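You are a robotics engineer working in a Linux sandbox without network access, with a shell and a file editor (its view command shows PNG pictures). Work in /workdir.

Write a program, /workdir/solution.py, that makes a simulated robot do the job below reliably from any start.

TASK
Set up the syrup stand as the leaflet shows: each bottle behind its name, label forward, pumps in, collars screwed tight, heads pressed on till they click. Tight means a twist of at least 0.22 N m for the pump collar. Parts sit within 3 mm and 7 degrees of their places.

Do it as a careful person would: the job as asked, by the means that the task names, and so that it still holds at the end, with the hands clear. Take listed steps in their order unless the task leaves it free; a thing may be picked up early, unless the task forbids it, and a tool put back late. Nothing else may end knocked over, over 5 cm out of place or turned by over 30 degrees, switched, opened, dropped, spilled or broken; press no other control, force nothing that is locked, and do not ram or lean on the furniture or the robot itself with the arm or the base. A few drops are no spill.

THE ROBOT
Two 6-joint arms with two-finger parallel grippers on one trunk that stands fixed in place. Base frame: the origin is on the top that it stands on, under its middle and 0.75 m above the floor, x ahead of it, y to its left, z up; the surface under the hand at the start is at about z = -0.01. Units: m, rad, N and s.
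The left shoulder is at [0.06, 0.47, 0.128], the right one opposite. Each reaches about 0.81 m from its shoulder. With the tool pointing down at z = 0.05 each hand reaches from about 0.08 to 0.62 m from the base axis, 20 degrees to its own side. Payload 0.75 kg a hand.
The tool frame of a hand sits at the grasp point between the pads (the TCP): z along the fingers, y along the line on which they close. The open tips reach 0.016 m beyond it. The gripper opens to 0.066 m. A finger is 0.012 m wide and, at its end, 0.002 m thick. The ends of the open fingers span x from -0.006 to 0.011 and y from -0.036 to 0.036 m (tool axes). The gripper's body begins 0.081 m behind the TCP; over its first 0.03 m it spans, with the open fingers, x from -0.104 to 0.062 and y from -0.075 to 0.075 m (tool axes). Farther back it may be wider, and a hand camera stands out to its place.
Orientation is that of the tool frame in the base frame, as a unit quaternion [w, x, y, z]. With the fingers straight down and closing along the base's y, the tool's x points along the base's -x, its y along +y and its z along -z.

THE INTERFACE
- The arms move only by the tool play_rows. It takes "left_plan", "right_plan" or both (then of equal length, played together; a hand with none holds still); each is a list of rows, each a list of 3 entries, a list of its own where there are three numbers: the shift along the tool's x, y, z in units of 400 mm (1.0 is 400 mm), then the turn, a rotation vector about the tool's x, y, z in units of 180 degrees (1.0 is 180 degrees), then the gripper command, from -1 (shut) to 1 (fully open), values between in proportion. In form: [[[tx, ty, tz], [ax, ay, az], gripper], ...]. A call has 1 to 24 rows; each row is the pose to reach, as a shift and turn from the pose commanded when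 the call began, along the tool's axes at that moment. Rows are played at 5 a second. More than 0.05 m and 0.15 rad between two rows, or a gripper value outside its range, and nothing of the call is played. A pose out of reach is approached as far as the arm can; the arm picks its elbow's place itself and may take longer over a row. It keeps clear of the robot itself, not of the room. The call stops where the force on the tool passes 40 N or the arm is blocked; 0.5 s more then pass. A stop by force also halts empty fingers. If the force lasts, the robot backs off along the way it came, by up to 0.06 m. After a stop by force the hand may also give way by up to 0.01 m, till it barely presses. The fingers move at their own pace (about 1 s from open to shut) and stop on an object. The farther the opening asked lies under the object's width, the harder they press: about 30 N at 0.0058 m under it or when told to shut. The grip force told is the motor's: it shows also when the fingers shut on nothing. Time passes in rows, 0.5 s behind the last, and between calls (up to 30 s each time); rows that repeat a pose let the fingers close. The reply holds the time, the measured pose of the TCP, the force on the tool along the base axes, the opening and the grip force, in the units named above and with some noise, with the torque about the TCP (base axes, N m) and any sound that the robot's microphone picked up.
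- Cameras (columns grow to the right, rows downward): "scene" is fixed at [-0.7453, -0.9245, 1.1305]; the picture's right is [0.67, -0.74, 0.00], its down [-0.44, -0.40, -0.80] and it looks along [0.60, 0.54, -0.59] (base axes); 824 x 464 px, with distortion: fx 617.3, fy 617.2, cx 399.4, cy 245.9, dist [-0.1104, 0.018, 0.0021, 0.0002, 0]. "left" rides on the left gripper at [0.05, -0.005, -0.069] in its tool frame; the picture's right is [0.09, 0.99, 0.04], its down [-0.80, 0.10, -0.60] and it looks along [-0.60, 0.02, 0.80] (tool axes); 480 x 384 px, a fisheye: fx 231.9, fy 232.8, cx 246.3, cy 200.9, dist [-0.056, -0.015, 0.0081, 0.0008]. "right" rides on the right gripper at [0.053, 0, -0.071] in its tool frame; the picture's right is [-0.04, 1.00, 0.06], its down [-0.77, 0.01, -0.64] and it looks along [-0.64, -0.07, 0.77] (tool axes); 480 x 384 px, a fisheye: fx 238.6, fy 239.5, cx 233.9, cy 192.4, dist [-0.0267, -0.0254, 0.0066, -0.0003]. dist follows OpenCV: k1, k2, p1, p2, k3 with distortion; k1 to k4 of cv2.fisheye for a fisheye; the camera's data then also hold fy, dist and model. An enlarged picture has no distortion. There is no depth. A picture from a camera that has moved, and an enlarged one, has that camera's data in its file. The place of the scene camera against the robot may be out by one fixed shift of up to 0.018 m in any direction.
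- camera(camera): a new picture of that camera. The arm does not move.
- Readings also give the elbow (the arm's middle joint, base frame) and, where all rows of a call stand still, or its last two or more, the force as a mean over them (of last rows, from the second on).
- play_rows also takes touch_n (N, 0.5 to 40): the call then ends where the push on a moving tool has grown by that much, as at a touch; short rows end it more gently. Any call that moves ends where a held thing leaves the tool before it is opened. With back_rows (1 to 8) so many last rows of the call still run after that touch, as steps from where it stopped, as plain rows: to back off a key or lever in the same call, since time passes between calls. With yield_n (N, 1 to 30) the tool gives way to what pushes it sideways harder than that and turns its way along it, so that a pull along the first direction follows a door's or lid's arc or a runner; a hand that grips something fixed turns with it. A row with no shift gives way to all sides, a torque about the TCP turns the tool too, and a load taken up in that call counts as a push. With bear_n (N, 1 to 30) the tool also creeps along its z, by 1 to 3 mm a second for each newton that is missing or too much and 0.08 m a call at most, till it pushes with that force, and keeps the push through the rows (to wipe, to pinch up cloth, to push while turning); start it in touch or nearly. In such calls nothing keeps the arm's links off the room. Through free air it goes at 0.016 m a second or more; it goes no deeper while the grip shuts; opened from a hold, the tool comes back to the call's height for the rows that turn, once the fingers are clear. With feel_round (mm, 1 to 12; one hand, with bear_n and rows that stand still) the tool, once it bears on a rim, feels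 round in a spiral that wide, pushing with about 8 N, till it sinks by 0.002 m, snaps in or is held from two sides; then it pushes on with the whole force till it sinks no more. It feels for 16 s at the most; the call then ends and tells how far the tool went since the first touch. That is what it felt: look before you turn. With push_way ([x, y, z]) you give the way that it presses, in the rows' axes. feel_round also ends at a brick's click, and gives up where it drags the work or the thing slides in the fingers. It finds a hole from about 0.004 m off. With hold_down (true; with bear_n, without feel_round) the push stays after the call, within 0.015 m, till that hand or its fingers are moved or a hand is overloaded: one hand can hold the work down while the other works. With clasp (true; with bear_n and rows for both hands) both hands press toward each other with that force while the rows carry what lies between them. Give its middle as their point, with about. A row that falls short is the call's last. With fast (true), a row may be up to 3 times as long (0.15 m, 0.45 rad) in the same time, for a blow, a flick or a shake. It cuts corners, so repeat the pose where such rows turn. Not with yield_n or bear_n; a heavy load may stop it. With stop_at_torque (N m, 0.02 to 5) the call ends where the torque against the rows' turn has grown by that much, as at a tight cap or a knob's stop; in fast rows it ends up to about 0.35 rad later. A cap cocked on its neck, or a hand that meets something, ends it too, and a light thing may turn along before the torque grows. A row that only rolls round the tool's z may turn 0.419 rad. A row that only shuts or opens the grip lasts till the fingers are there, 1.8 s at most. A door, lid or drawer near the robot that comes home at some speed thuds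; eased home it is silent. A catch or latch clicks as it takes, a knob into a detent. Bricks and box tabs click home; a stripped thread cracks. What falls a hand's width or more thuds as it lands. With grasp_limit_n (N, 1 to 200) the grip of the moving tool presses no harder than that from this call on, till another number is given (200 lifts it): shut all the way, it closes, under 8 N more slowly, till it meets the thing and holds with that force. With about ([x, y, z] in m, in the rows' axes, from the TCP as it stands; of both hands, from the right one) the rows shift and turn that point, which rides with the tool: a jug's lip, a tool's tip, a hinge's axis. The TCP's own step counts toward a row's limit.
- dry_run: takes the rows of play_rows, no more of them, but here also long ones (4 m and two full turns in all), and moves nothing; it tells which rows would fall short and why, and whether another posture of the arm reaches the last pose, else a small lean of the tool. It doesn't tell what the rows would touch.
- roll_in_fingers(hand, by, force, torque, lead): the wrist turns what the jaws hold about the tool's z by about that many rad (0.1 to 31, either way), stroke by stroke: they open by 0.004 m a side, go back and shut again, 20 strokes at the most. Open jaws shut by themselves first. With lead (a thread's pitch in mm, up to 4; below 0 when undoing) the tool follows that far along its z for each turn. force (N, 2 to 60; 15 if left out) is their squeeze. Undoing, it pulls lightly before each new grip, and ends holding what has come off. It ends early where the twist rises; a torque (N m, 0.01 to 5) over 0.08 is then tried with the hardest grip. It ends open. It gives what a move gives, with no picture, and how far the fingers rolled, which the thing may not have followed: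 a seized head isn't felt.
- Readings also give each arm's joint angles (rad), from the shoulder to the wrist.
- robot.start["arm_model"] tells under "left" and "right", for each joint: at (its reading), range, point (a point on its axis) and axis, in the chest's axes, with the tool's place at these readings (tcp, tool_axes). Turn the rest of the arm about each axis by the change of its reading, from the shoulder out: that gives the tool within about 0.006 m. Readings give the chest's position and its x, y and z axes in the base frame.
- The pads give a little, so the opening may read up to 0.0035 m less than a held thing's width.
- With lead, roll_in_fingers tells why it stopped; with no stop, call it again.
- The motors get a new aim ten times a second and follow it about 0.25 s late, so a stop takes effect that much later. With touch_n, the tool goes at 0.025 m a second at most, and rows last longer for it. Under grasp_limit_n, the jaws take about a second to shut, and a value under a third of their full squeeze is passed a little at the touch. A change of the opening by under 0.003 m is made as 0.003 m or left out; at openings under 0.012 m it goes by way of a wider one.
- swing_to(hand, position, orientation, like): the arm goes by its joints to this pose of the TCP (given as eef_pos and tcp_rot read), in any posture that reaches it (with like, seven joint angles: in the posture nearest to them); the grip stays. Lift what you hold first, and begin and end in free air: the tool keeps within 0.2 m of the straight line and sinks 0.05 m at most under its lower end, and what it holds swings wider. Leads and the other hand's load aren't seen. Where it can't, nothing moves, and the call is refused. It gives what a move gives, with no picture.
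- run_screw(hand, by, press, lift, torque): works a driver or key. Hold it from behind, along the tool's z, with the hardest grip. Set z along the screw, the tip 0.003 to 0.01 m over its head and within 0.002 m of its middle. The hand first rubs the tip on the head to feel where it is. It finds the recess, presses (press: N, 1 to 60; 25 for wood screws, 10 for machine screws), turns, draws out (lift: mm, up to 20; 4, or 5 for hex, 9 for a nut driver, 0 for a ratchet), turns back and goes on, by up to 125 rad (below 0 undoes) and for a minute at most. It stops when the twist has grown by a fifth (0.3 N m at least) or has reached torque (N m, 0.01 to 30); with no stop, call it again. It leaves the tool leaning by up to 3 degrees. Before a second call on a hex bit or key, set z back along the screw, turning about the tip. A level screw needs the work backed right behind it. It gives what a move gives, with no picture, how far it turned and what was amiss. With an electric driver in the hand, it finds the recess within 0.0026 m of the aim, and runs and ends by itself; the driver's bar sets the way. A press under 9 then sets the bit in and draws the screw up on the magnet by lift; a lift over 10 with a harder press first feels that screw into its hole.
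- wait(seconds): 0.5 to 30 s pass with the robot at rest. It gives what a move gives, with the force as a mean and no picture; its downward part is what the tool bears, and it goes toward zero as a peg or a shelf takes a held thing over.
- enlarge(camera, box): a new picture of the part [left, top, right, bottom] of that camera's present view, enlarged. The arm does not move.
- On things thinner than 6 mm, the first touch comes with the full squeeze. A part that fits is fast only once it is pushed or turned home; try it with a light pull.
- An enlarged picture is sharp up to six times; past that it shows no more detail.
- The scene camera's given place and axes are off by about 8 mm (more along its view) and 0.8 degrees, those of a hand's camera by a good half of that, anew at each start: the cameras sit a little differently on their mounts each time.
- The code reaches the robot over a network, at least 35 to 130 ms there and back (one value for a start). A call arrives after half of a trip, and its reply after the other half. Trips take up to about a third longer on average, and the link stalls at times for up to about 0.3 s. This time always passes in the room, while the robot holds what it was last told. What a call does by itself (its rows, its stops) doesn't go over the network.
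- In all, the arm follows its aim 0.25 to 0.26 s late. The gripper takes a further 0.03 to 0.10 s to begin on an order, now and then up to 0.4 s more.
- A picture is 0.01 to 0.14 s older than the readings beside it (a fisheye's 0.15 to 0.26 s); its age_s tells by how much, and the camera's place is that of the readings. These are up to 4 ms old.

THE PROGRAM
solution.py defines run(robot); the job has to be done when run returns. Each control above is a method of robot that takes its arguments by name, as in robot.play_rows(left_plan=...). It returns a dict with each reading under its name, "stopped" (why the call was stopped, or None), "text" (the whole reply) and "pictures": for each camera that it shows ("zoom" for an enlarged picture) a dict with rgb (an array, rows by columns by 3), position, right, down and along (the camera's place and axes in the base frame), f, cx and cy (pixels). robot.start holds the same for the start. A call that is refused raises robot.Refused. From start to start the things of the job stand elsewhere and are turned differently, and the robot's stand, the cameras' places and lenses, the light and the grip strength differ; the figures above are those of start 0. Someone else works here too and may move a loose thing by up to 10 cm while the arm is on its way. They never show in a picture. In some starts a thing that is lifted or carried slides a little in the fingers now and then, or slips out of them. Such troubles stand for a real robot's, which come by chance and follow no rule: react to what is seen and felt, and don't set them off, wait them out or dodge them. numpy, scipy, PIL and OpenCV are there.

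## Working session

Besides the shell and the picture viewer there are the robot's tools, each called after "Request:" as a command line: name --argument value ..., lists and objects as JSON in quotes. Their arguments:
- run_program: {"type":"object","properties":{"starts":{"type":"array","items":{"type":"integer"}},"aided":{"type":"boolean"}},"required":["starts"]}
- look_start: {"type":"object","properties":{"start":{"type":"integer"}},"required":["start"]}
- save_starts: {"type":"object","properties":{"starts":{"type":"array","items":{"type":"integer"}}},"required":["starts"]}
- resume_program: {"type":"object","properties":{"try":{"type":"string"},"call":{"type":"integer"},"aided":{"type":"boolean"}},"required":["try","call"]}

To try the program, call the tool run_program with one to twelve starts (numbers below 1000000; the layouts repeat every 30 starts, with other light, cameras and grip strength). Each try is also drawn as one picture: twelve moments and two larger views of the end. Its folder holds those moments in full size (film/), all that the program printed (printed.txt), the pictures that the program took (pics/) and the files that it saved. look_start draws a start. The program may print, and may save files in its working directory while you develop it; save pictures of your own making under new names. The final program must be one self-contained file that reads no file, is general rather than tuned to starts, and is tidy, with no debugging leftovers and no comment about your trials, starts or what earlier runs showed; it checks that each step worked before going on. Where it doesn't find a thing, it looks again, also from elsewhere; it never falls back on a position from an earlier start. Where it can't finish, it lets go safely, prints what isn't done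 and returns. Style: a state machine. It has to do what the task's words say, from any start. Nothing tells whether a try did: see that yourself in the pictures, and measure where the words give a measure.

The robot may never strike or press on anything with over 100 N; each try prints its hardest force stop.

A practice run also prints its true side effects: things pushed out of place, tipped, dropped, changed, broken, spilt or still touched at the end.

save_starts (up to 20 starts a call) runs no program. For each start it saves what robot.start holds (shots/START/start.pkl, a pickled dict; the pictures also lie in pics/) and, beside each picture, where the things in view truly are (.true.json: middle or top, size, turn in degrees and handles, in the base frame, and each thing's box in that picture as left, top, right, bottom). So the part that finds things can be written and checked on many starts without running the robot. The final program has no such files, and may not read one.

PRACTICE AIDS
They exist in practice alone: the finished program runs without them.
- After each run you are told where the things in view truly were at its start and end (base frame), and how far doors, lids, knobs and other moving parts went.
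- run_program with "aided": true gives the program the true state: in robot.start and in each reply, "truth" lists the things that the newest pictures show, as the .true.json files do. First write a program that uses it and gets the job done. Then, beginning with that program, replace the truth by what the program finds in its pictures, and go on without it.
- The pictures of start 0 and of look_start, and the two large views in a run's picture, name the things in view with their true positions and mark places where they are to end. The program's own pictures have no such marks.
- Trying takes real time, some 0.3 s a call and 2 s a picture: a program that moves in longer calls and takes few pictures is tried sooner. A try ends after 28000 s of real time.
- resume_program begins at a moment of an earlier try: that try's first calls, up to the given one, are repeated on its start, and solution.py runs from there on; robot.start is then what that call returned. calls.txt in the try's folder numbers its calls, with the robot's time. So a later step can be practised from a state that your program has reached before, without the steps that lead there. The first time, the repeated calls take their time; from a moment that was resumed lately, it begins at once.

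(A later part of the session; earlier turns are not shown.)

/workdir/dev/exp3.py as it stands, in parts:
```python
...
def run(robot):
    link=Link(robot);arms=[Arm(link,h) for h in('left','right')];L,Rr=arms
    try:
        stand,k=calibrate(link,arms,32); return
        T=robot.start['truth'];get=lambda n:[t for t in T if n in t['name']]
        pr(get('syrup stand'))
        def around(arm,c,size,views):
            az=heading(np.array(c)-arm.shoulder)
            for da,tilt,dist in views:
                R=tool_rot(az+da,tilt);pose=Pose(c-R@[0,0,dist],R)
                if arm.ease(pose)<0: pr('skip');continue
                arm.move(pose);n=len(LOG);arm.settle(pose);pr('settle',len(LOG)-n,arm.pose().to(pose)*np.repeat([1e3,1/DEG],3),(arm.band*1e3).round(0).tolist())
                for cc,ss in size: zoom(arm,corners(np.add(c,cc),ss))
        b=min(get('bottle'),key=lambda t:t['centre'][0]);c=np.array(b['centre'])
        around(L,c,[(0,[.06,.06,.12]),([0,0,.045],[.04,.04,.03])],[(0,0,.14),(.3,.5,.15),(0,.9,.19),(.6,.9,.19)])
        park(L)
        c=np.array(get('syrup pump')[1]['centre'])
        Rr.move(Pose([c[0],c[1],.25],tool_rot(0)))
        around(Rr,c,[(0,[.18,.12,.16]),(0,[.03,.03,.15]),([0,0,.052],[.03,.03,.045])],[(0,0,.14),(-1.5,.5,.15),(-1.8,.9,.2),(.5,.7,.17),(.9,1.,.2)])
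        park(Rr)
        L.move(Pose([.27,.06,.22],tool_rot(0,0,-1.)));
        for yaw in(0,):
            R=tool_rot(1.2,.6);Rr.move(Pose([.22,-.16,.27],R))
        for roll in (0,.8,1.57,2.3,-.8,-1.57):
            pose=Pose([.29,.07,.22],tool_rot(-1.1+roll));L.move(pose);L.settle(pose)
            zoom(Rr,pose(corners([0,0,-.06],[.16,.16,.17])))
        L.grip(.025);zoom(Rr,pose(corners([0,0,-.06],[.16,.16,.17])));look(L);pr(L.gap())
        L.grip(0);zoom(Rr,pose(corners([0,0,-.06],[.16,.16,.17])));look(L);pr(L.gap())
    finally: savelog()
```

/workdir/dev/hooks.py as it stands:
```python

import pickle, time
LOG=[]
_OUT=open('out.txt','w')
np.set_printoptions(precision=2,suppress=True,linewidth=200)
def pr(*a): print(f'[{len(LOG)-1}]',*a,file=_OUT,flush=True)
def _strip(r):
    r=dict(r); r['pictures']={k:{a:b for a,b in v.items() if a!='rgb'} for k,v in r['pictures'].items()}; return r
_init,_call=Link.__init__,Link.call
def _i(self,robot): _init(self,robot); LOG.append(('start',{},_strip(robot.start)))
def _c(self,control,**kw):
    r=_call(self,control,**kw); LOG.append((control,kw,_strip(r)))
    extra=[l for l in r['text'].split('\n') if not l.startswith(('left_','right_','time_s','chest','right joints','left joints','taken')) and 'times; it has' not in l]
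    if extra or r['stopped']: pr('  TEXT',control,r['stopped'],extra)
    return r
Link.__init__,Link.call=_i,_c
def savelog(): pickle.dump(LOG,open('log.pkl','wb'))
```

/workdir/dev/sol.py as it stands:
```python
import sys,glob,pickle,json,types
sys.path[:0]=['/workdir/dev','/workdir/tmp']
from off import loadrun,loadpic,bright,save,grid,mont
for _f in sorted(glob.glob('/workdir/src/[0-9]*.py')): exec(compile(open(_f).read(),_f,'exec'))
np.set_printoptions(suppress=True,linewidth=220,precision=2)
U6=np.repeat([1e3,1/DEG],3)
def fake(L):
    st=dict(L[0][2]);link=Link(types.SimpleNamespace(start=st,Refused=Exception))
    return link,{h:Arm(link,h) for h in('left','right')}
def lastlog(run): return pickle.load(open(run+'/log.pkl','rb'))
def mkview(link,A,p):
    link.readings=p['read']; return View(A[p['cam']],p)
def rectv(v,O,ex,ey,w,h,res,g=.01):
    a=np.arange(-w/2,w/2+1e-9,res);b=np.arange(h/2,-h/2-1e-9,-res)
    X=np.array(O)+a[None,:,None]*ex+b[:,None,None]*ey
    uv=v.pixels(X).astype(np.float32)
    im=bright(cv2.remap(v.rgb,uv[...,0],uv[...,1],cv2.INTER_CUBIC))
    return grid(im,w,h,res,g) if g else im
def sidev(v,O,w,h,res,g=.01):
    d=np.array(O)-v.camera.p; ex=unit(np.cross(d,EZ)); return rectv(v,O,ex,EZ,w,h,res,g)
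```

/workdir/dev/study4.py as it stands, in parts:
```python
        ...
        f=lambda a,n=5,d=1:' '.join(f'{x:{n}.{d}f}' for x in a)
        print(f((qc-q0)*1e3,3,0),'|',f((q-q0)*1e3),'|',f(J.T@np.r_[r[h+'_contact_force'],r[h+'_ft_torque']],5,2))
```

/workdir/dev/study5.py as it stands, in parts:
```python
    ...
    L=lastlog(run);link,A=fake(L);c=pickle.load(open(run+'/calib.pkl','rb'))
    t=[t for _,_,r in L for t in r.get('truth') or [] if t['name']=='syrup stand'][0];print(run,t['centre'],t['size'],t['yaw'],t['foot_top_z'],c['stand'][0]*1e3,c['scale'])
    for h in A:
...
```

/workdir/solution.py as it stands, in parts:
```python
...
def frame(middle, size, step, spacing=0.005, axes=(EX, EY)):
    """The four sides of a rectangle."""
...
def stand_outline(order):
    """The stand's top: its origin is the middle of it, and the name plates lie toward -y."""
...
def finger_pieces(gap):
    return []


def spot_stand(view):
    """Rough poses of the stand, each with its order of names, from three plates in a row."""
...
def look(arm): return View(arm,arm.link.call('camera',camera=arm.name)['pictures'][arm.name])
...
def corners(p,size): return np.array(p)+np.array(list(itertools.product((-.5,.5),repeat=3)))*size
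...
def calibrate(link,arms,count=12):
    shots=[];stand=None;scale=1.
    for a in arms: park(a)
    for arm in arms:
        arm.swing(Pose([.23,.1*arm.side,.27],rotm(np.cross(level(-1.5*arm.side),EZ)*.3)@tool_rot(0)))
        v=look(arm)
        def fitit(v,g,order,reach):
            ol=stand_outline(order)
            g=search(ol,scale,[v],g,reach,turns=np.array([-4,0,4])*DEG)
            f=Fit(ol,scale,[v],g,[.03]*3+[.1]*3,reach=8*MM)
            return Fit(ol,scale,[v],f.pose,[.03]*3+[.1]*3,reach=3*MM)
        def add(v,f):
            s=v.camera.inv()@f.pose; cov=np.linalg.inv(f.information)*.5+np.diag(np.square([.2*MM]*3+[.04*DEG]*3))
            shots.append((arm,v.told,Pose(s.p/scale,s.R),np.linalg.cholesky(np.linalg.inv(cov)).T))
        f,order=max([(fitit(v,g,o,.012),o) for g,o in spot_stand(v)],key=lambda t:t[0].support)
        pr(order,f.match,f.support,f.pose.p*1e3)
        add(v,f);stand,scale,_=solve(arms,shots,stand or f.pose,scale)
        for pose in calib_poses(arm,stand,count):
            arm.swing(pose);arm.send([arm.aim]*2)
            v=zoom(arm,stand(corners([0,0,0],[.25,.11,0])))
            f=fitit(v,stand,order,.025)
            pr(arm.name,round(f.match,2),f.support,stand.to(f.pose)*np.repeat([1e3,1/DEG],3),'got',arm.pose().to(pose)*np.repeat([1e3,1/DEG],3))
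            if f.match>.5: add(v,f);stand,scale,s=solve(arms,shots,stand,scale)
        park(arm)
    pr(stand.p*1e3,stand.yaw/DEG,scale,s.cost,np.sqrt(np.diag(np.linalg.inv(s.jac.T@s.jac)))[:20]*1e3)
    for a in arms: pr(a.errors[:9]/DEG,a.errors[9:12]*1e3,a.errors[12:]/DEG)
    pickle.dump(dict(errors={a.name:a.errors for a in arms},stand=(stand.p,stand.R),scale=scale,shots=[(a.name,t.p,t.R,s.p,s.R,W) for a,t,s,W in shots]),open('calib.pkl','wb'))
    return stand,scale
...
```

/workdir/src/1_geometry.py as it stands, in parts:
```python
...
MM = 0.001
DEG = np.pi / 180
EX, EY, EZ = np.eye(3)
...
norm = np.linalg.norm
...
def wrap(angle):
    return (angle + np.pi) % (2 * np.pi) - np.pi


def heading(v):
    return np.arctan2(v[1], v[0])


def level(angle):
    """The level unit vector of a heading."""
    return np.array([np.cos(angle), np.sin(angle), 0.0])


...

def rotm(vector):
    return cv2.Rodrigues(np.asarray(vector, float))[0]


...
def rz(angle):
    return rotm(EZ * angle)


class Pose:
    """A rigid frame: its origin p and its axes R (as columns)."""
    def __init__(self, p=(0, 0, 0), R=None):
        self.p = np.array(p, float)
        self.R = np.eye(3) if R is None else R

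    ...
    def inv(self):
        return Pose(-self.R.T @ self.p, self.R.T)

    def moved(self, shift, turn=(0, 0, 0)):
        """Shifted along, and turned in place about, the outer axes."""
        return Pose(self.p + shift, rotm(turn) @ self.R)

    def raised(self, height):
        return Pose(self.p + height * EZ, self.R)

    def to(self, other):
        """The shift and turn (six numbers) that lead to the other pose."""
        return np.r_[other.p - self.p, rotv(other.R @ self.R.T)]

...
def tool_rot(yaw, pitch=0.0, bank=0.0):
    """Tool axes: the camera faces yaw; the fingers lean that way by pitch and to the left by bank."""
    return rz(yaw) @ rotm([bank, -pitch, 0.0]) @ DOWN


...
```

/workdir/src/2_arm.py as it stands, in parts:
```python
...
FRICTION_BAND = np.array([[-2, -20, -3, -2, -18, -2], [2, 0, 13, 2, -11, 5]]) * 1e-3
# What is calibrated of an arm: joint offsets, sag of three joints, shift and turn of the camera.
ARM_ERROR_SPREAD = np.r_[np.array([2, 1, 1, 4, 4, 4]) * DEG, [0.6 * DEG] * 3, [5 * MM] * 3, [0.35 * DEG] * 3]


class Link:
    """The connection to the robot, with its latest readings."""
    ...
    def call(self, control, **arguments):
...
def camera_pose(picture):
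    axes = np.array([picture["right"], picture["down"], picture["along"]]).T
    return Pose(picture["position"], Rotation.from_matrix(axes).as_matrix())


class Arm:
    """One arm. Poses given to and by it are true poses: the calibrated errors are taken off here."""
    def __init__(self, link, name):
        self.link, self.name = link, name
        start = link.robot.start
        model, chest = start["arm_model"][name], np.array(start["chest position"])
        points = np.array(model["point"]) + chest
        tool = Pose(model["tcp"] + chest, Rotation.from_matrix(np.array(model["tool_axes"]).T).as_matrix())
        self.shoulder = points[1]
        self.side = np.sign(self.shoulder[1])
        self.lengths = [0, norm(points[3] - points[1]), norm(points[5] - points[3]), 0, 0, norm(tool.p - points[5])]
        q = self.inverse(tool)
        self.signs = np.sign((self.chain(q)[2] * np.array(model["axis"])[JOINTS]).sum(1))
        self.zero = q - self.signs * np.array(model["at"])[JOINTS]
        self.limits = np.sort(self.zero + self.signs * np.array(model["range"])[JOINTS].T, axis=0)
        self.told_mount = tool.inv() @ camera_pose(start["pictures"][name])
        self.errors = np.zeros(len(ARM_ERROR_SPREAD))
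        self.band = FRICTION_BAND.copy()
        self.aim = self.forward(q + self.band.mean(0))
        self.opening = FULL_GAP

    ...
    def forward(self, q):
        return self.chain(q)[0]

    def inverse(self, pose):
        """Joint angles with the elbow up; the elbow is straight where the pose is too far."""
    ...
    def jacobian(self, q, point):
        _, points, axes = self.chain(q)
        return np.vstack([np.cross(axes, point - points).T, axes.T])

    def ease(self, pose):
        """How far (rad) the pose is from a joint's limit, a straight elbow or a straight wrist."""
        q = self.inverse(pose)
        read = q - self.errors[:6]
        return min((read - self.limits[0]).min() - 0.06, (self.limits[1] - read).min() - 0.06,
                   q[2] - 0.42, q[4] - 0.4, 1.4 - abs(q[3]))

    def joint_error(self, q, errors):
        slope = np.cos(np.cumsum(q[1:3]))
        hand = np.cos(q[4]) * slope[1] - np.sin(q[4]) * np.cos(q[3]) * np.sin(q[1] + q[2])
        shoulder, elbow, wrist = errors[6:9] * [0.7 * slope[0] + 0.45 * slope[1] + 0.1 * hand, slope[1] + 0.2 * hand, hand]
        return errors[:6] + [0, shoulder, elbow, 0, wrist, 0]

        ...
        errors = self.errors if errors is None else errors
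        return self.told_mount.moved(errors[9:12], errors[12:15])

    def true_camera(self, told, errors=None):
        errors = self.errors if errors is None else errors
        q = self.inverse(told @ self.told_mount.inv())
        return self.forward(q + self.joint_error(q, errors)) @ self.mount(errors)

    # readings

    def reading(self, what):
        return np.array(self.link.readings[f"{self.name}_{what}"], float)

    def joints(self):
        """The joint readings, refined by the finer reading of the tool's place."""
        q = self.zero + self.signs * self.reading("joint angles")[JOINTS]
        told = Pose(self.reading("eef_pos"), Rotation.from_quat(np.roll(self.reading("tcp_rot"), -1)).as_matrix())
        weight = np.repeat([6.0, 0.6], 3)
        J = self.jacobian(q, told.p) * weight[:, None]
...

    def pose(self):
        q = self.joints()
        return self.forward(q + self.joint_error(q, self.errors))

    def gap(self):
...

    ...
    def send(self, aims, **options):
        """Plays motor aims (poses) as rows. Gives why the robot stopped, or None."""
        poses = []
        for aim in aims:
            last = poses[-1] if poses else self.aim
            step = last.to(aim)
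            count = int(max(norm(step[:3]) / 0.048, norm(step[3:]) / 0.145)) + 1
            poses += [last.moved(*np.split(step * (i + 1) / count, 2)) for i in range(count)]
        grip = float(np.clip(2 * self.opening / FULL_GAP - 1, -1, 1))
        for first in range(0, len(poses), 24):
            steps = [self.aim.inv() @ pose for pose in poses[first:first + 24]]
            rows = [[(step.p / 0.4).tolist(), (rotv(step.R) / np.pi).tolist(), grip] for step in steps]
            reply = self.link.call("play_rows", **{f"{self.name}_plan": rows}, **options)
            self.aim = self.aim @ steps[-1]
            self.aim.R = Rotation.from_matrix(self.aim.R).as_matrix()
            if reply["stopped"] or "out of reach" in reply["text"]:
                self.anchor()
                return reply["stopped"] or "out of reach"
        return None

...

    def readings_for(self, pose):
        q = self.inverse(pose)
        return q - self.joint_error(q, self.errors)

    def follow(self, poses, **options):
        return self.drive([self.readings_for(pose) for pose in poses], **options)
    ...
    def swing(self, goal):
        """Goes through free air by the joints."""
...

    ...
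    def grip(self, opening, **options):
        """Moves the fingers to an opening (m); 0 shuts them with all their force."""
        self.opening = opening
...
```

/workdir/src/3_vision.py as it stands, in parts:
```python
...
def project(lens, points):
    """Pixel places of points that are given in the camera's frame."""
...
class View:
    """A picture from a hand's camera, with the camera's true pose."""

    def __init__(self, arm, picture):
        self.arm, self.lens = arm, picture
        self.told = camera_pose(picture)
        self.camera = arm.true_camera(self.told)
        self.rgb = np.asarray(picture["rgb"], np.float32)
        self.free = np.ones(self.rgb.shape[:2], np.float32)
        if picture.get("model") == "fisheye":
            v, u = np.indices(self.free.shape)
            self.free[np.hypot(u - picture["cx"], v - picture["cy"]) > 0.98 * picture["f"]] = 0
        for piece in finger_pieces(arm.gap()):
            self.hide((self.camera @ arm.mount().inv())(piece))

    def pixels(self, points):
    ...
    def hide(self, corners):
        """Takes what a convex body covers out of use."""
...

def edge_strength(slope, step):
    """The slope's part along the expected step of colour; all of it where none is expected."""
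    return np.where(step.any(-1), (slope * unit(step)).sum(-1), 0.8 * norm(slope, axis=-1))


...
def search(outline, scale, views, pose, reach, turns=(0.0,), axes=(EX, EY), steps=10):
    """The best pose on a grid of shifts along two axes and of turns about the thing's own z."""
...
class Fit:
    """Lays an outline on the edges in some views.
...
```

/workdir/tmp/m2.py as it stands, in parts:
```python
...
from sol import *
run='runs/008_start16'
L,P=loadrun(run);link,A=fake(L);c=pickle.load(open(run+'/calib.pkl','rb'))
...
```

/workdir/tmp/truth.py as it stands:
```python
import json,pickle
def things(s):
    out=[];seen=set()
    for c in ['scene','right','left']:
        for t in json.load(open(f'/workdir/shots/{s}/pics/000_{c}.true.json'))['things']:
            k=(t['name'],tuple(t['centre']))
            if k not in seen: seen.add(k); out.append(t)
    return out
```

```bash
cd /workdir && cat > tmp/m7.py <<'E'
import sys; sys.path.insert(0,'dev')
from sol import *
from truth import things
st=pickle.load(open('shots/0/start.pkl','rb'));m=st['arm_model']['left']
for k in m: print(k,np.array(m[k]).round(3).tolist())
# stiffness from force readings
for run in('runs/010_start20','runs/008_start16'):
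  L=lastlog(run);link,A=fake(L)
  for h,a in A.items():
    X=[];Y=[]
    for name,kw,r in L[1:]:
        if name=='play_rows' and h+'_plan' in kw:
            row=kw[h+'_plan'][-1];a.aim=a.aim@Pose(np.array(row[0])*.4,rotm(np.array(row[1])*np.pi));link.readings=r
            q=a.joints();J=a.jacobian(q,a.forward(q).p)
            X.append(a.inverse(a.aim)-q);Y.append(J.T@np.r_[r[h+'_contact_force'],r[h+'_ft_torque']])
    X=np.array(X);Y=np.array(Y)
    print(h,len(X),[(round(np.polyfit(X[:,i],Y[:,i],1)[0],1),round(np.corrcoef(X[:,i],Y[:,i])[0,1],2)) for i in range(6)].__repr__().replace('np.float64',''))
for s in range(30):
    T=things(s);lf=[t for t in T if t['name']=='syrup stand leaflet'];sd=[t for t in T if t['name']=='syrup stand']
    if not lf: continue
    lf=lf[0];P=Pose(lf['centre'],rz(lf['yaw']*DEG));o=[]
    for t in T:
        if any(k in t['name'] for k in('bottle','syrup pump','head','collar')):
            c=P.inv()(t['centre']);d=np.maximum(abs(c[:2])-np.array(lf['size'][:2])/2,0)
            if norm(d)<.1: o.append((t['name'][-6:],(abs(c[:2])-np.array(lf['size'][:2])/2).round(2).tolist()))
    print(s,lf['centre'][:2],lf['yaw'],sd and sd[0]['centre'][:2],o,[(t['name'][:14],t['centre'][:2],t['foot_top_z'][1]) for t in T if t['foot_top_z'][1]>.06 and 'syrup' not in t['name'] and 'pump' not in t['name'] and abs(t['centre'][1])<.6])
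E
python3 tmp/m7.py
```

```text
at [0.92, 0.368, 0.0, 1.02, 0.001, 1.771, 0.914]
range [[-3.054, 3.054], [-1.815, 1.222], [0.0, 0.0], [0.035, 3.107], [-3.054, 3.054], [-1.833, 2.199], [-3.054, 3.054]]
point [[0.06, 0.47, -0.048], [0.06, 0.47, 0.0], [0.06, 0.47, 0.0], [0.159, 0.34, 0.259], [0.278, 0.184, 0.295], [0.338, 0.105, 0.313], [0.337, 0.107, 0.208]]
axis [[0.0, 0.0, -1.0], [0.795, 0.606, 0.0], [0.0, 0.0, 0.0], [0.795, 0.606, 0.0], [-0.596, 0.782, -0.182], [0.796, 0.606, -0.001], [0.012, -0.014, 1.0]]Traceback (most recent call last):
  File "/workdir/tmp/m7.py", line 5, in <module>
    for k in m: print(k,np.array(m[k]).round(3).tolist())
                        ~~~~~~~~~~~~~~~~~~~~^^^
numpy._core._exceptions._UFuncOutputCastingError: Cannot cast ufunc 'multiply' output from dtype('float64') to dtype('bool') with casting rule 'same_kind'
```

```bash
cd /workdir && sed -i '/^for k in m/d' tmp/m7.py && python3 tmp/m7.py
```

```text
left 68 [((-19.7), (-0.22)), ((6.9), (0.13)), ((-130.3), (-0.7)), ((7.7), (0.41)), ((43.8), (0.33)), ((0.1), (0.02))]
right 69 [((-17.7), (-0.21)), ((8.5), (0.16)), ((-147.8), (-0.84)), ((5.6), (0.27)), ((68.6), (0.52)), ((0.9), (0.27))]
left 112 [((-7.1), (-0.12)), ((-3.9), (-0.08)), ((-149.4), (-0.75)), ((1.2), (0.08)), ((14.3), (0.07)), ((-0.1), (-0.06))]
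right 48 [((-37.6), (-0.28)), ((2.7), (0.07)), ((-150.3), (-0.83)), ((-4.6), (-0.32)), ((83.8), (0.51)), ((1.4), (0.53))]
0 [0.562, -0.066] -100.0 [0.357, -0.042] [('bottle', [-0.02, 0.05])] []
1 [0.527, -0.099] -95.0 [0.325, -0.084] [('bottle', [0.07, 0.07])] []
2 [0.52, -0.068] -94.0 [0.298, -0.052] [('bottle', [-0.04, 0.06]), ('p pump', [0.02, 0.07])] []
3 [0.566, -0.135] -96.0 [0.392, -0.023] [('p pump', [0.0, 0.07])] []
4 [0.614, -0.077] -93.0 [0.399, -0.071] [('bottle', [0.01, 0.04])] []
5 [0.48, -0.101] -112.0 [0.295, -0.065] [] []
6 [0.589, -0.097] -96.0 [0.392, -0.011] [('bottle', [0.04, 0.03])] []
7 [0.532, -0.042] -104.0 [0.336, -0.037] [] []
9 [0.573, -0.134] -90.0 [0.375, -0.072] [] []
10 [0.511, -0.002] -109.0 [0.296, -0.055] [] []
13 [0.584, 0.088] -91.0 [0.398, 0.062] [] []
14 [0.581, -0.067] -99.0 [0.393, -0.078] [('bottle', [-0.06, 0.1]), ('p pump', [0.08, 0.05])] []
15 [0.609, -0.015] -82.0 [0.396, 0.04] [] []
16 [0.607, 0.166] -89.0 [0.417, 0.025] [] []
17 [0.576, 0.029] -91.0 [0.398, -0.004] [('bottle', [0.04, 0.03]), ('bottle', [-0.04, 0.07])] []
19 [0.624, -0.014] -89.0 [0.411, -0.016] [('bottle', [0.02, 0.06]), ('p pump', [0.06, 0.07])] []
20 [0.485, 0.067] -102.0 [0.249, -0.033] [('bottle', [-0.17, 0.09])] []
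21 [0.57, -0.164] -89.0 [0.396, -0.092] [('bottle', [0.1, 0.02])] []
22 [0.591, -0.085] -93.0 [0.373, -0.092] [('bottle', [0.0, 0.08])] []
23 [0.531, -0.137] -99.0 [0.366, -0.087] [('bottle', [0.06, 0.08]), ('p pump', [0.08, 0.04])] []
25 [0.493, -0.028] -94.0 [0.291, -0.056] [('bottle', [-0.02, 0.05]), ('bottle', [0.09, 0.03])] []
26 [0.539, -0.159] -94.0 [0.357, -0.066] [] []
29 [0.561, -0.116] -89.0 [0.377, -0.067] [('bottle', [0.07, 0.04]), ('p pump', [0.04, 0.08])] []
```

```bash
cd /workdir && python3 - <<'E'
import re
s=open('src/2_arm.py').read()
s=s.replace('''# What is calibrated of an arm: joint offsets, sag of three joints, shift and turn of the camera.
ARM_ERROR_SPREAD = np.r_[np.array([2, 1, 1, 4, 4, 4]) * DEG, [0.6 * DEG] * 3, [5 * MM] * 3, [0.35 * DEG] * 3]
''','''# What is calibrated of an arm: joint offsets, shift and turn of the camera, sag of four joints, lean of the base.
ARM_ERROR_SPREAD = np.r_[np.array([2, 1, 1, 4, 4, 4]) * DEG, [5 * MM] * 3, [0.45 * DEG] * 3, [0.3 * DEG] * 6]
''')
a=s.index('    def joint_error');b=s.index('    # readings')
s=s[:a]+'''    def true_forward(self, q, errors=None):
        """Where the tool truly is at these readings."""
        errors = self.errors if errors is None else errors
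        upper, fore = np.cos(np.cumsum(q[1:3]))
        hand = np.cos(q[4]) * fore - np.sin(q[4]) * np.cos(q[3]) * np.sin(q[1] + q[2])
        loads = [0.7 * upper + 0.45 * fore + 0.1 * hand, fore + 0.2 * hand, np.sin(q[4]) * np.sin(q[3]) * fore, hand]
        tool = self.forward(q + errors[:6] + np.r_[0, errors[12:16] * loads, 0])
        lean = rotm(np.r_[errors[16:], 0])
        return Pose(self.shoulder - lean @ self.shoulder, lean) @ tool

    def readings_for(self, pose):
        q = self.inverse(pose)
        guess = q - self.errors[:6]
        return guess + wrap(q - self.inverse(self.true_forward(guess)))

    def mount(self, errors=None):
        """The camera's true pose in the tool frame."""
        errors = self.errors if errors is None else errors
        return self.told_mount.moved(errors[6:9], errors[9:12])

    def camera_joints(self, told):
        """The joint readings that go with the told pose of the camera."""
        return self.inverse(told @ self.told_mount.inv())

'''+s[b:]
s=s.replace('''        q = self.joints()
        return self.forward(q + self.joint_error(q, self.errors))
''','''        return self.true_forward(self.joints())
''').replace('''    def readings_for(self, pose):
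        q = self.inverse(pose)
        return q - self.joint_error(q, self.errors)

''','')
open('src/2_arm.py','w').write(s)
s=open('src/3_vision.py').read()
s=s.replace('''        self.told = camera_pose(picture)
        self.camera = arm.true_camera(self.told)
''','''        self.joints = arm.camera_joints(camera_pose(picture))
        self.tool = arm.true_forward(self.joints)
        self.camera = self.tool @ arm.mount()
''').replace('''        for piece in finger_pieces(arm.gap()):
            self.hide((self.camera @ arm.mount().inv())(piece))
''','''        for piece in [] if with_fingers else finger_pieces(arm.gap()):
            self.hide(self.tool(piece))
''').replace('def __init__(self, arm, picture):','def __init__(self, arm, picture, with_fingers=False):')
s=s.replace('''def edge_strength(slope''','''def look(arm, **options):
    return View(arm, arm.link.call("camera", camera=arm.name)["pictures"][arm.name], **options)


def zoom(arm, points, margin=6, **options):
    """An enlarged view that takes in the points."""
    lens = arm.link.robot.start["pictures"][arm.name]
    size = np.array(lens["rgb"].shape[1::-1])
    pixels = project(lens, (arm.pose() @ arm.mount()).inv()(points))
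    low = np.clip(pixels.min(0) - margin, 0, size - 40)
    high = np.clip(pixels.max(0) + margin, low + 40, size)
    reply = arm.link.call("enlarge", camera=arm.name, box=[int(value) for value in (*low, *high)])
    return View(arm, reply["pictures"]["zoom"], **options)


def edge_strength(slope''')
open('src/3_vision.py','w').write(s)
s=open('src/1_geometry.py').read()
s=s.replace('''def rotm(vector):''','''def corners(middle, size):
    return np.add(middle, np.array(list(itertools.product((-0.5, 0.5), repeat=3))) * size)


def rotm(vector):''')
open('src/1_geometry.py','w').write(s)
E
cat > dev/exp4.py <<'E'

def park(arm): arm.swing(Pose([.3,.43*arm.side,.27],tool_rot(0)))
def aim_camera(arm,point,distance,azimuth,slant):
    R=tool_rot(azimuth,slant+9*DEG)
    return Pose(point-distance*tool_rot(azimuth,slant)[:,2]-R@arm.told_mount.p,R)
def overlook(arm,xy,height=.34):
    point=np.r_[xy,0];az=heading(point-arm.shoulder)
    for slant in np.arange(-10,50,5)*DEG:
        pose=aim_camera(arm,point,height/np.cos(slant),az,slant)
        if arm.ease(pose)>.1 and norm(pose.p[:2])>.17 and (slant>=0 or norm((point-arm.shoulder)[:2])<.3): return pose
def solve(arms,shots,stand,scale):
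    n=len(ARM_ERROR_SPREAD)
    def res(x):
        st=Pose(x[:3],rz(x[3]));E=dict(zip(arms,x[5:].reshape(2,-1)))
        return np.array([W@(arm.true_forward(q,E[arm])@arm.mount(E[arm])@Pose(seen.p*x[4],seen.R)).to(st) for arm,q,seen,W in shots])
    x=np.concatenate([stand.p,[stand.yaw,scale]]+[a.errors for a in arms])
    usual=np.r_[x[:2],.026,x[3],1,np.zeros(2*n)];prior=1/np.r_[1,1,.005,1,.03,ARM_ERROR_SPREAD,ARM_ERROR_SPREAD]**2
    for tol in(100,12,6):
        r=res(x);J=np.stack([(res(x+1e-6*e)-r).ravel()/1e-6 for e in np.eye(len(x))],1)
        w=np.repeat(1/(1+(norm(r,axis=1)/tol)**2),6)
        x=x+np.linalg.solve(J.T@(J*w[:,None])+np.diag(prior),prior*(usual-x)-J.T@(w*r.ravel()))
    for a,e in zip(arms,x[5:].reshape(2,-1)): a.errors=e
    return Pose(x[:3],rz(x[3])),x[4],norm(res(x),axis=1)
def calib_poses(arm,stand,count):
    rng=np.random.default_rng(0);C=[]
    az=heading(stand.p-arm.shoulder)
    for _ in range(3000):
        lean=az+rng.uniform(-.6,1.1)*arm.side
        R=rotm(np.cross(level(lean),EZ)*rng.uniform(0,.9))@tool_rot(az+rng.uniform(-2.6,2.6))
        pose=Pose(stand.p-R@[rng.uniform(-.06,-.02),0,rng.uniform(.17,.33)],R)
        if pose.p[2]>.2 and arm.ease(pose)>.08 and min(norm(pose.p[:2]),norm(pose([0,0,-.15])[:2]))>.2: C.append((arm.inverse(pose),pose))
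    Q=np.array([c[0] for c in C]);Q=Q/Q.std(0);pick=[0]
    while len(pick)<count: pick.append(norm(Q[:,None]-Q[pick],axis=2).min(1).argmax())
    return [C[i][1] for i in sorted(pick,key=lambda i:Q[i,5])]
def calibrate(link,arms,count=12):
    shots=[];stand=None;scale=1.;survey=[]
    for a in arms: park(a)
    for arm in arms:
        def fitit(v,g,order,reach):
            ol=stand_outline(order)
            g=search(ol,scale,[v],g,reach,turns=np.array([-4,0,4])*DEG)
            f=Fit(ol,scale,[v],g,[.03]*3+[.1]*3,reach=8*MM)
            return Fit(ol,scale,[v],f.pose,[.03]*3+[.1]*3,reach=3*MM)
        def add(v,f):
            s=v.camera.inv()@f.pose; cov=np.linalg.inv(f.information)*.5+np.diag(np.square([.2*MM]*3+[.05*DEG]*3))
            shots.append((arm,v.joints,Pose(s.p/scale,s.R),np.linalg.cholesky(np.linalg.inv(cov)).T))
        for x,y in[(.48,.4),(.45,.25),(.42,.08),(.36,-.08),(.2,-.04),(.28,.12),(.12,.1),(.08,.24),(.2,.28),(.32,.36)]:
            pose=overlook(arm,(x,y*arm.side))
            if pose is None: pr('no view',x,y);continue
            arm.swing(pose);arm.send([arm.aim]*2);v=look(arm);survey.append(len(LOG)-1)
            F=[(fitit(v,g,o,.012),o) for g,o in spot_stand(v)]
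            if F:
                f,o=max(F,key=lambda t:t[0].support);pr(o,f.match,f.support,f.pose.p*1e3)
                if f.match>.75 and f.support>180: order=o;add(v,f);stand=stand or f.pose
        stand,scale,_=solve(arms,shots,stand,scale)
        for i,pose in enumerate(calib_poses(arm,stand,count)):
            arm.swing(pose);arm.send([arm.aim]*2)
            v=zoom(arm,stand(corners([0,0,0],[.25,.11,0])))
            f=fitit(v,stand,order,.025)
            pr(arm.name,round(f.match,2),f.support,stand.to(f.pose)*np.repeat([1e3,1/DEG],3))
            if f.match>.75:
                add(v,f)
                if i<3: stand,scale,s=solve(arms,shots,stand,scale)
        park(arm)
    stand,scale,s=solve(arms,shots,stand,scale)
    pr(stand.p*1e3,stand.yaw/DEG,scale,s.round(1))
    for a in arms: pr(a.errors[:6]/DEG,a.errors[6:9]*1e3,a.errors[9:]/DEG)
    pickle.dump(dict(survey=survey,errors={a.name:a.errors for a in arms},stand=(stand.p,stand.R),scale=scale,shots=[(a.name,q,s.p,s.R,W) for a,q,s,W in shots]),open('calib.pkl','wb'))
    return stand,scale
def run(robot):
    link=Link(robot);arms=[Arm(link,h) for h in('left','right')];L,Rr=arms
    try:
        stand,k=calibrate(link,arms,10)
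        T=list({(t['name'],tuple(t['centre'])):t for l in LOG for t in l[2].get('truth') or []}.values());get=lambda n:[t for t in T if n in t['name']]
        pr(get('syrup stand'))
        for arm in arms:
            for t in get('syrup bottle')+get('pump collar')+get('pump head')+get('pump holder'):
                c=np.array(t['centre']);az=heading(c-arm.shoulder)
                if c[1]*arm.side<0 or norm(c[:2])<.2: continue
                for da,slant in((0,.05),(-.7,.5),(.7,.5),(3,.3)):
                    pose=aim_camera(arm,c,(.28-c[2]+(.04 if 'holder' in t['name'] else 0))/np.cos(slant),az+da,slant)
                    if arm.ease(pose)<0 or norm(pose.p[:2])<.17 or norm(pose([0,0,-.15])[:2])<.17: continue
                    arm.swing(pose);arm.send([arm.aim]*2)
                    zoom(arm,Pose(c,rz(t['yaw']*DEG))(corners(0,t['size'])));pr('pic',t['name'],t['centre'],t['yaw'])
            pose=Pose([.2,.2*arm.side,.2],tool_rot(-1.1*arm.side,.5));arm.swing(pose.raised(.05));arm.swing(pose)
            for g in(.066,.05,.035,.022,.014,.066):
                arm.grip(g);arm.send([arm.aim]*2);zoom(arm,arm.pose()(corners([0,0,-.003],[.03,.09,.04])));pr('fingers',arm.gap())
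            arm.swing(pose.raised(.05));park(arm)
    finally: savelog()
E
cat src/[0-9]*.py dev/hooks.py dev/exp4.py > solution.py
```

```text
(no output)
```

Request:
run_program --starts '[28,4,25]' --aided true

```text
start 28: the program ran to its end; ended at 401 s after 267 calls; force stops 0; side effects: none; picture: runs/011_start28/film.png
truly, at the start (base frame, m): vanilla syrup bottle middle [0.264, 0.029, 0.057], turned -142.0 degrees; syrup pump middle [0.348, -0.446, 0.083], turned -98.0 degrees; cherry syrup bottle middle [0.403, 0.232, 0.057], turned -120.0 degrees; syrup pump middle [0.401, -0.437, 0.083], turned -18.0 degrees; mint syrup bottle middle [0.431, 0.054, 0.057], turned -97.0 degrees; syrup pump middle [0.454, -0.428, 0.083], turned 116.0 degrees; pump collar middle [0.248, -0.105, 0.005], turned -116.0 degrees; pump head middle [0.345, -0.236, 0.007], turned -68.0 degrees; pump collar middle [0.312, -0.061, 0.005], turned -72.0 degrees; pump head middle [0.402, -0.349, 0.007], turned -89.0 degrees; pump collar middle [0.265, -0.172, 0.005], turned -78.0 degrees; pump head middle [0.23, -0.356, 0.007], turned -53.0 degrees; pump holder middle [0.401, -0.437, 0.056], turned 10.0 degrees; coffee grinder base middle [0.355, 0.539, 0.077], turned -54.0 degrees; bean hopper middle [0.396, 0.413, 0.022], turned -129.0 degrees; rubber bellows middle [0.294, 0.379, 0.013], turned -83.0 degrees
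truly, at the end (base frame, m): vanilla syrup bottle middle [0.264, 0.029, 0.057], turned -142.0 degrees; syrup pump middle [0.348, -0.446, 0.083], turned -98.0 degrees; cherry syrup bottle middle [0.403, 0.232, 0.057], turned -120.0 degrees; syrup pump middle [0.401, -0.437, 0.083], turned -18.0 degrees; mint syrup bottle middle [0.431, 0.054, 0.057], turned -97.0 degrees; syrup pump middle [0.454, -0.428, 0.083], turned 116.0 degrees; pump collar middle [0.248, -0.105, 0.005], turned -116.0 degrees; pump head middle [0.345, -0.236, 0.007], turned -68.0 degrees; pump collar middle [0.312, -0.061, 0.005], turned -72.0 degrees; pump head middle [0.402, -0.349, 0.007], turned -89.0 degrees; pump collar middle [0.265, -0.172, 0.005], turned -78.0 degrees; pump head middle [0.23, -0.356, 0.007], turned -53.0 degrees; pump holder middle [0.401, -0.437, 0.056], turned 10.0 degrees; rubber bellows middle [0.294, 0.379, 0.013], turned -83.0 degrees; bean hopper middle [0.396, 0.413, 0.022], turned -129.0 degrees; coffee grinder base middle [0.355, 0.539, 0.077], turned -54.0 degrees

start 4: the program ran to its end; ended at 392 s after 258 calls; force stops 0; side effects: none; picture: runs/011_start4/film.png
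truly, at the start (base frame, m): vanilla syrup bottle middle [0.313, 0.184, 0.053], turned -32.0 degrees; syrup pump middle [0.358, -0.399, 0.079], turned -163.0 degrees; cherry syrup bottle middle [0.487, 0.154, 0.053], turned -105.0 degrees; syrup pump middle [0.411, -0.395, 0.079], turned -2.0 degrees; mint syrup bottle middle [0.35, 0.305, 0.053], turned -113.0 degrees; syrup pump middle [0.464, -0.391, 0.079], turned -35.0 degrees; pump collar middle [0.206, 0.023, 0.002], turned -88.0 degrees; pump head middle [0.291, -0.12, 0.005], turned -85.0 degrees; pump collar middle [0.298, 0.024, 0.002], turned -122.0 degrees; pump head middle [0.244, -0.195, 0.005], turned -64.0 degrees; pump collar middle [0.247, -0.075, 0.002], turned -110.0 degrees; pump head middle [0.148, -0.089, 0.005], turned -128.0 degrees; pump holder middle [0.411, -0.395, 0.052], turned 4.0 degrees; syrup stand middle [0.399, -0.071, 0.01], turned -92.0 degrees; syrup stand leaflet middle [0.614, -0.077, 0.127], turned -93.0 degrees; finger guard middle [0.423, 0.374, 0.008], turned -133.0 degrees
truly, at the end (base frame, m): vanilla syrup bottle middle [0.313, 0.184, 0.053], turned -32.0 degrees; syrup pump middle [0.358, -0.399, 0.079], turned -163.0 degrees; cherry syrup bottle middle [0.487, 0.154, 0.053], turned -105.0 degrees; syrup pump middle [0.411, -0.395, 0.079], turned -2.0 degrees; mint syrup bottle middle [0.35, 0.305, 0.053], turned -113.0 degrees; syrup pump middle [0.464, -0.391, 0.079], turned -35.0 degrees; pump collar middle [0.206, 0.023, 0.002], turned -88.0 degrees; pump head middle [0.291, -0.12, 0.005], turned -85.0 degrees; pump collar middle [0.298, 0.024, 0.002], turned -122.0 degrees; pump head middle [0.244, -0.195, 0.005], turned -64.0 degrees; pump collar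 middle [0.247, -0.075, 0.002], turned -110.0 degrees; pump head middle [0.148, -0.089, 0.005], turned -128.0 degrees; pump holder middle [0.411, -0.395, 0.052], turned 4.0 degrees; copper grounds spout middle [0.286, 0.455, 0.013], turned -37.0 degrees; rubber bellows middle [0.346, 0.486, 0.011], turned -93.0 degrees; wooden hopper lid middle [0.33, 0.394, 0.004], turned -87.0 degrees

start 25: the program crashed; ended at 107 s after 68 calls; force stops 1, the hardest at 76 N; side effects: none; picture: runs/011_start25/film.png
truly, at the start (base frame, m): vanilla syrup bottle middle [0.359, 0.169, 0.055], turned -44.0 degrees; syrup pump middle [0.133, -0.287, 0.082], turned 89.0 degrees; cherry syrup bottle middle [0.274, 0.183, 0.055], turned -111.0 degrees; syrup pump middle [0.187, -0.295, 0.082], turned 5.0 degrees; mint syrup bottle middle [0.39, 0.283, 0.055], turned -114.0 degrees; syrup pump middle [0.241, -0.304, 0.082], turned -25.0 degrees; pump collar middle [0.122, 0.117, 0.003], turned -96.0 degrees; pump head middle [0.102, -0.107, 0.005], turned -80.0 degrees; pump collar middle [0.204, 0.057, 0.003], turned -124.0 degrees; pump head middle [0.171, -0.17, 0.005], turned -74.0 degrees; pump collar middle [0.13, -0.001, 0.003], turned -127.0 degrees; pump head middle [0.048, -0.178, 0.005], turned -127.0 degrees; syrup stand middle [0.291, -0.056, 0.011], turned -97.0 degrees; pump holder middle [0.187, -0.295, 0.054], turned -9.0 degrees; syrup stand leaflet middle [0.493, -0.028, 0.127], turned -94.0 degrees; wooden hopper lid middle [0.312, 0.373, 0.005], turned -101.0 degrees
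truly, at the end (base frame, m): vanilla syrup bottle middle [0.359, 0.169, 0.055], turned -44.0 degrees; syrup pump middle [0.133, -0.287, 0.082], turned 89.0 degrees; cherry syrup bottle middle [0.274, 0.183, 0.055], turned -111.0 degrees; syrup pump middle [0.187, -0.295, 0.082], turned 5.0 degrees; mint syrup bottle middle [0.39, 0.283, 0.055], turned -114.0 degrees; syrup pump middle [0.241, -0.304, 0.082], turned -25.0 degrees; pump collar middle [0.122, 0.117, 0.003], turned -96.0 degrees; pump head middle [0.102, -0.107, 0.005], turned -80.0 degrees; pump collar middle [0.204, 0.057, 0.003], turned -124.0 degrees; pump head middle [0.171, -0.17, 0.005], turned -74.0 degrees; pump collar middle [0.13, -0.001, 0.003], turned -127.0 degrees; pump head middle [0.048, -0.178, 0.005], turned -127.0 degrees; rubber bellows middle [0.331, 0.495, 0.013], turned -75.0 degrees; wooden hopper lid middle [0.312, 0.373, 0.005], turned -101.0 degrees; timer knob middle [0.242, 0.428, 0.003], turned -125.0 degrees; finger guard middle [0.397, 0.402, 0.008], turned -85.0 degrees
Traceback (most recent call last):
  File "solution.py", line 709, in run
    stand,k=calibrate(link,arms,10)
            ~~~~~~~~~^^^^^^^^^^^^^^
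  File "solution.py", line 686, in calibrate
    arm.swing(pose);arm.send([arm.aim]*2);v=look(arm);survey.append(len(LOG)-1)
    ~~~~~~~~~^^^^^^
  File "solution.py", line 322, in swing
    self.insist(self.drive([start + share * (end - start) for share in eased(count)]))
    ~~~~~~~~~~~^^^^^^^^^^^^^^^^^^^^^^^^^^^^^^^^^^^^^^^^^^^^^^^^^^^^^^^^^^^^^^^^^^^^^^^
  File "solution.py", line 326, in insist
    raise Trouble(f"the {self.name} arm was stopped: {stopped}")
<run_path>.Trouble: the right arm was stopped: stopped in row 10 (right hand): the force on the tool passed its limit at 76 N (the readings are from after the stop); the commanded pose is now the measured one
```

```bash
cd /workdir && grep -v " pic \| fingers" runs/011_start28/out.txt runs/011_start4/out.txt -h | cut -c1-330; tail -8 runs/011_start25/out.txt; ls runs/011_start25/film
```

```text
[8] ('vanilla', 'cherry', 'mint') 0.9525423728813559 281 [ 428.61 -149.99   35.53]
[11] ('vanilla', 'cherry', 'mint') 0.9559322033898305 282 [ 426.03 -143.13   28.42]
[14] ('vanilla', 'cherry', 'mint') 1.0 295 [ 425.34 -139.57   23.89]
[17] ('vanilla', 'cherry', 'mint') 0.9966101694915255 294 [ 424.43 -134.28   20.69]
[20] ('vanilla', 'cherry', 'mint') 1.0 295 [ 424.69 -139.13   25.57]
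[29] ('vanilla', 'cherry', 'mint') 0.9728813559322034 287 [ 423.69 -137.79   23.6 ]
[36] left 1.0 311 [-4.94 -4.4   0.51 -0.03 -0.32 -0.11]
[39] left 1.0 295 [-0.3   0.73  0.47  0.08 -0.11  0.11]
[42] left 1.0 295 [-0.69  0.71  0.63  0.03 -0.02  0.01]
[45] left 1.0 333 [-0.95 -0.14  0.56  0.06 -0.01 -0.11]
[48] left 1.0 295 [ 0.94  0.85  1.49 -0.2  -0.08  0.13]
[51] left 1.0 295 [ 0.57  0.48  1.1  -0.08 -0.07  0.05]
[55] left 0.95 281 [ 0.44 -0.38  0.81 -0.2  -0.13 -0.04]
[58] left 1.0 295 [ 0.23 -0.53  0.91 -0.17  0.06 -0.03]
[61] left 0.93 274 [-0.28 -0.54  1.89 -0.2   0.11 -0.19]
[64] left 0.99 329 [-0.35 -0.51  0.77 -0.1  -0.01 -0.15]
[72] ('vanilla', 'cherry', 'mint') 1.0 287 [ 459.77 -154.44   19.66]
[84] ('vanilla', 'cherry', 'mint') 1.0 252 [ 456.5  -141.78   25.  ]
[93] ('vanilla', 'cherry', 'mint') 0.7813504823151125 243 [ 455.82 -144.6    28.2 ]
[96] ('vanilla', 'cherry', 'mint') 0.7694915254237288 227 [ 456.62 -158.43   19.32]
[100] right 1.0 311 [ 3.17 -4.52  4.06 -0.53 -0.66 -0.78]
[103] right 0.99 292 [ 0.36  0.01  1.24  0.05 -0.19 -0.05]
[106] right 0.97 301 [-0.57 -0.45  0.7  -0.13 -0.57 -0.07]
[109] right 1.0 294 [-1.31 -0.02  0.05  0.09  0.02 -0.04]
[112] right 1.0 295 [-0.23  0.77  0.02  0.11 -0.14  0.09]
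[116] right 0.95 281 [-0.5  -0.5  -1.23 -0.3  -0.06 -0.22]
[119] right 1.0 295 [ 0.05 -2.19 -2.22 -0.45  0.15 -0.27]
[122] right 0.99 293 [ 0.25  0.43  0.32  0.08 -0.47 -0.02]
[125] right 1.0 295 [-0.02  0.77 -0.06 -0.04 -0.03 -0.08]
[129] right 0.9 299 [-0.07 -0.9   0.46 -0.05  0.06  0.07]
[131] [ 438.61 -163.51   30.38] -86.00477417976943 1.0291276175484254 [ 4.1  3.9  3.4  3.8  3.3  4.6  1.9  1.1  2.4  2.   6.4  4.   3.   2.6  2.2  1.5  2.3  4.3  3.8  3.8  2.   1.3  5.   4.2  1.9  2.4 12.3  2.9  1.9  3.7]
[131] [-1.58 -0.1  -0.22  1.78 -2.07  0.11] [-3.29  3.54  0.39] [ 0.07  0.02 -0.02  0.3   0.26 -0.19  0.05 -0.24 -0.38]
[131] [-1.5  -0.77  0.24  1.72  2.66  0.31] [ 2.01  0.02 -6.95] [-0.06  0.27  0.    0.36 -0.34 -0.16  0.03  0.46  0.4 ]
[131] [{'name': 'syrup stand', 'centre': [0.442, -0.158, 0.012], 'size': [0.251, 0.104, 0.031], 'yaw': -85.0, 'tilt': 0, 'foot_top_z': [-0.003, 0.028]}, {'name': 'syrup stand leaflet', 'centre': [0.642, -0.131, 0.129], 'size': [0.42, 0.193, 0.265], 'yaw': -81.0, 'tilt': 0, 'foot_top_z': [-0.003, 0.262]}]
[8] ('vanilla', 'cherry', 'mint') 1.0 295 [406.72 -62.87  23.08]
[11] ('vanilla', 'cherry', 'mint') 1.0 295 [403.85 -61.69  34.7 ]
[14] ('vanilla', 'cherry', 'mint') 1.0 287 [401.11 -62.68  40.02]
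[17] ('vanilla', 'cherry', 'mint') 0.8135593220338984 240 [410.34 -64.13  37.45]
[20] ('vanilla', 'cherry', 'mint') 1.0 295 [406.   -63.25  42.65]
[29] ('vanilla', 'cherry', 'mint') 0.9966101694915255 294 [407.8  -60.42  43.14]
[32] ('vanilla', 'cherry', 'mint') 0.6203389830508474 183 [407.84 -46.84  30.22]
[36] left 1.0 311 [-4.65 -4.55  3.66 -0.38 -0.54 -0.4 ]
[39] left 1.0 311 [-0.19  0.2   0.81  0.11 -0.25  0.08]
[42] left 1.0 295 [-0.19  1.3   0.37  0.15 -0.04 -0.03]
[45] left 1.0 294 [ 0.32  1.97  1.67  0.22 -0.13 -0.06]
[48] left 1.0 295 [-1.51  2.14  0.59 -0.01 -0.19  0.27]
[51] left 1.0 295 [-0.46  2.73  0.35  0.07 -0.15  0.23]
[55] left 0.97 303 [-0.88 -0.96  0.71 -0.19 -0.16 -0.04]
[58] left 1.0 295 [ 0.3   2.61  1.67 -0.26  0.02 -0.12]
[61] left 1.0 295 [-0.96  0.58  1.49 -0.02 -0.02 -0.08]
[64] left 1.0 295 [ 1.3   0.87  1.93 -0.17  0.02 -0.14]
[72] ('vanilla', 'cherry', 'mint') 0.9619377162629758 278 [401.43 -73.87  29.89]
[84] ('vanilla', 'cherry', 'mint') 1.0 309 [395.89 -89.59  32.97]
[93] ('vanilla', 'cherry', 'mint') 1.0 295 [407.75 -94.59  33.32]
[96] ('vanilla', 'cherry', 'mint') 0.781437125748503 261 [410.09 -80.7   26.88]
[100] right 1.0 294 [ 4.86  5.63  4.21 -0.32 -1.12 -0.26]
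[103] right 1.0 295 [-2.51 -1.57 -1.31 -0.33  0.01  0.06]
[106] right 1.0 295 [-0.76 -0.12 -1.69 -0.17 -0.24 -0.02]
[109] right 0.97 301 [-0.64  0.01 -0.18 -0.09  0.31 -0.23]
[112] right 0.98 288 [ 0.    0.73  0.81  0.29 -0.2  -0.04]
[116] right 1.0 295 [ 0.03 -0.21 -0.63  0.08 -0.01 -0.36]
[119] right 1.0 311 [-0.8   0.38  0.64 -0.05  0.26 -0.17]
[122] right 1.0 310 [ 0.52  0.41  0.92 -0.22 -0.27 -0.13]
[125] right 1.0 310 [-0.47  0.13 -0.19 -0.12  0.16 -0.33]
[129] right 0.94 315 [ 0.5  -0.57 -0.34 -0.21 -0.07  0.06]
[131] [397.41 -70.13  27.65] -92.17399672272876 1.0142556386608959 [ 5.8  3.8  4.1 43.   3.4  5.6  2.   1.8  2.2  2.8  3.7  5.   4.4  4.5  1.6  4.2  5.3  5.1  5.4  4.6  2.8  3.1  3.1  1.8  4.   2.7  2.8  3.1  1.1  1.8]
[131] [ 1.31 -0.76 -0.47 -2.93  1.43  1.13] [-5.66  3.96 12.7 ] [ 0.2  -0.01 -0.01  0.16  0.43  0.04 -0.11 -0.13  0.51]
[131] [-0.15 -0.42  0.5   1.38 -0.96 -4.11] [-5.    1.07  8.04] [ 0.25 -0.11 -0.06  0.2   0.18  0.01 -0.16  0.21 -0.28]
[131] [{'name': 'syrup stand', 'centre': [0.399, -0.071, 0.01], 'size': [0.247, 0.102, 0.031], 'yaw': -92.0, 'tilt': 0, 'foot_top_z': [-0.006, 0.025]}, {'name': 'syrup stand leaflet', 'centre': [0.614, -0.077, 0.127], 'size': [0.42, 0.193, 0.265], 'yaw': -93.0, 'tilt': 0, 'foot_top_z': [-0.006, 0.259]}]
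[45] left 1.0 295 [ 0.41  0.2   0.72 -0.05 -0.12  0.19]
[48] left 1.0 295 [0.05 0.42 0.2  0.15 0.05 0.08]
[52] left 1.0 295 [ 1.69  0.52  0.76 -0.11 -0.03  0.33]
[56] left 1.0 295 [-0.14 -0.91  1.07 -0.26 -0.05 -0.15]
[59] left 0.95 296 [ 0.13 -0.53  0.09 -0.38 -0.46 -0.08]
[62] left 1.0 334 [ 0.24 -0.26  0.73 -0.31 -0.02 -0.1 ]
[65] left 1.0 294 [ 0.12 -0.91  0.95 -0.25  0.11 -0.05]
[68]   TEXT play_rows stopped in row 10 (right hand): the force on the tool passed its limit at 76 N (the readings are from after the stop); the commanded pose is now the measured one ['stops so far: 1, the hardest at 76 N', 'stopped in row 10 (right hand): the force on the tool passed its limit at 76 N (the readings are from after the stop); the commanded pose is now the measured one']
00_0s.png
01_12s.png
02_18s.png
03_29s.png
04_35s.png
05_51s.png
06_61s.png
07_73s.png
08_81s.png
09_94s.png
10_101s.png
11_107s.png
```

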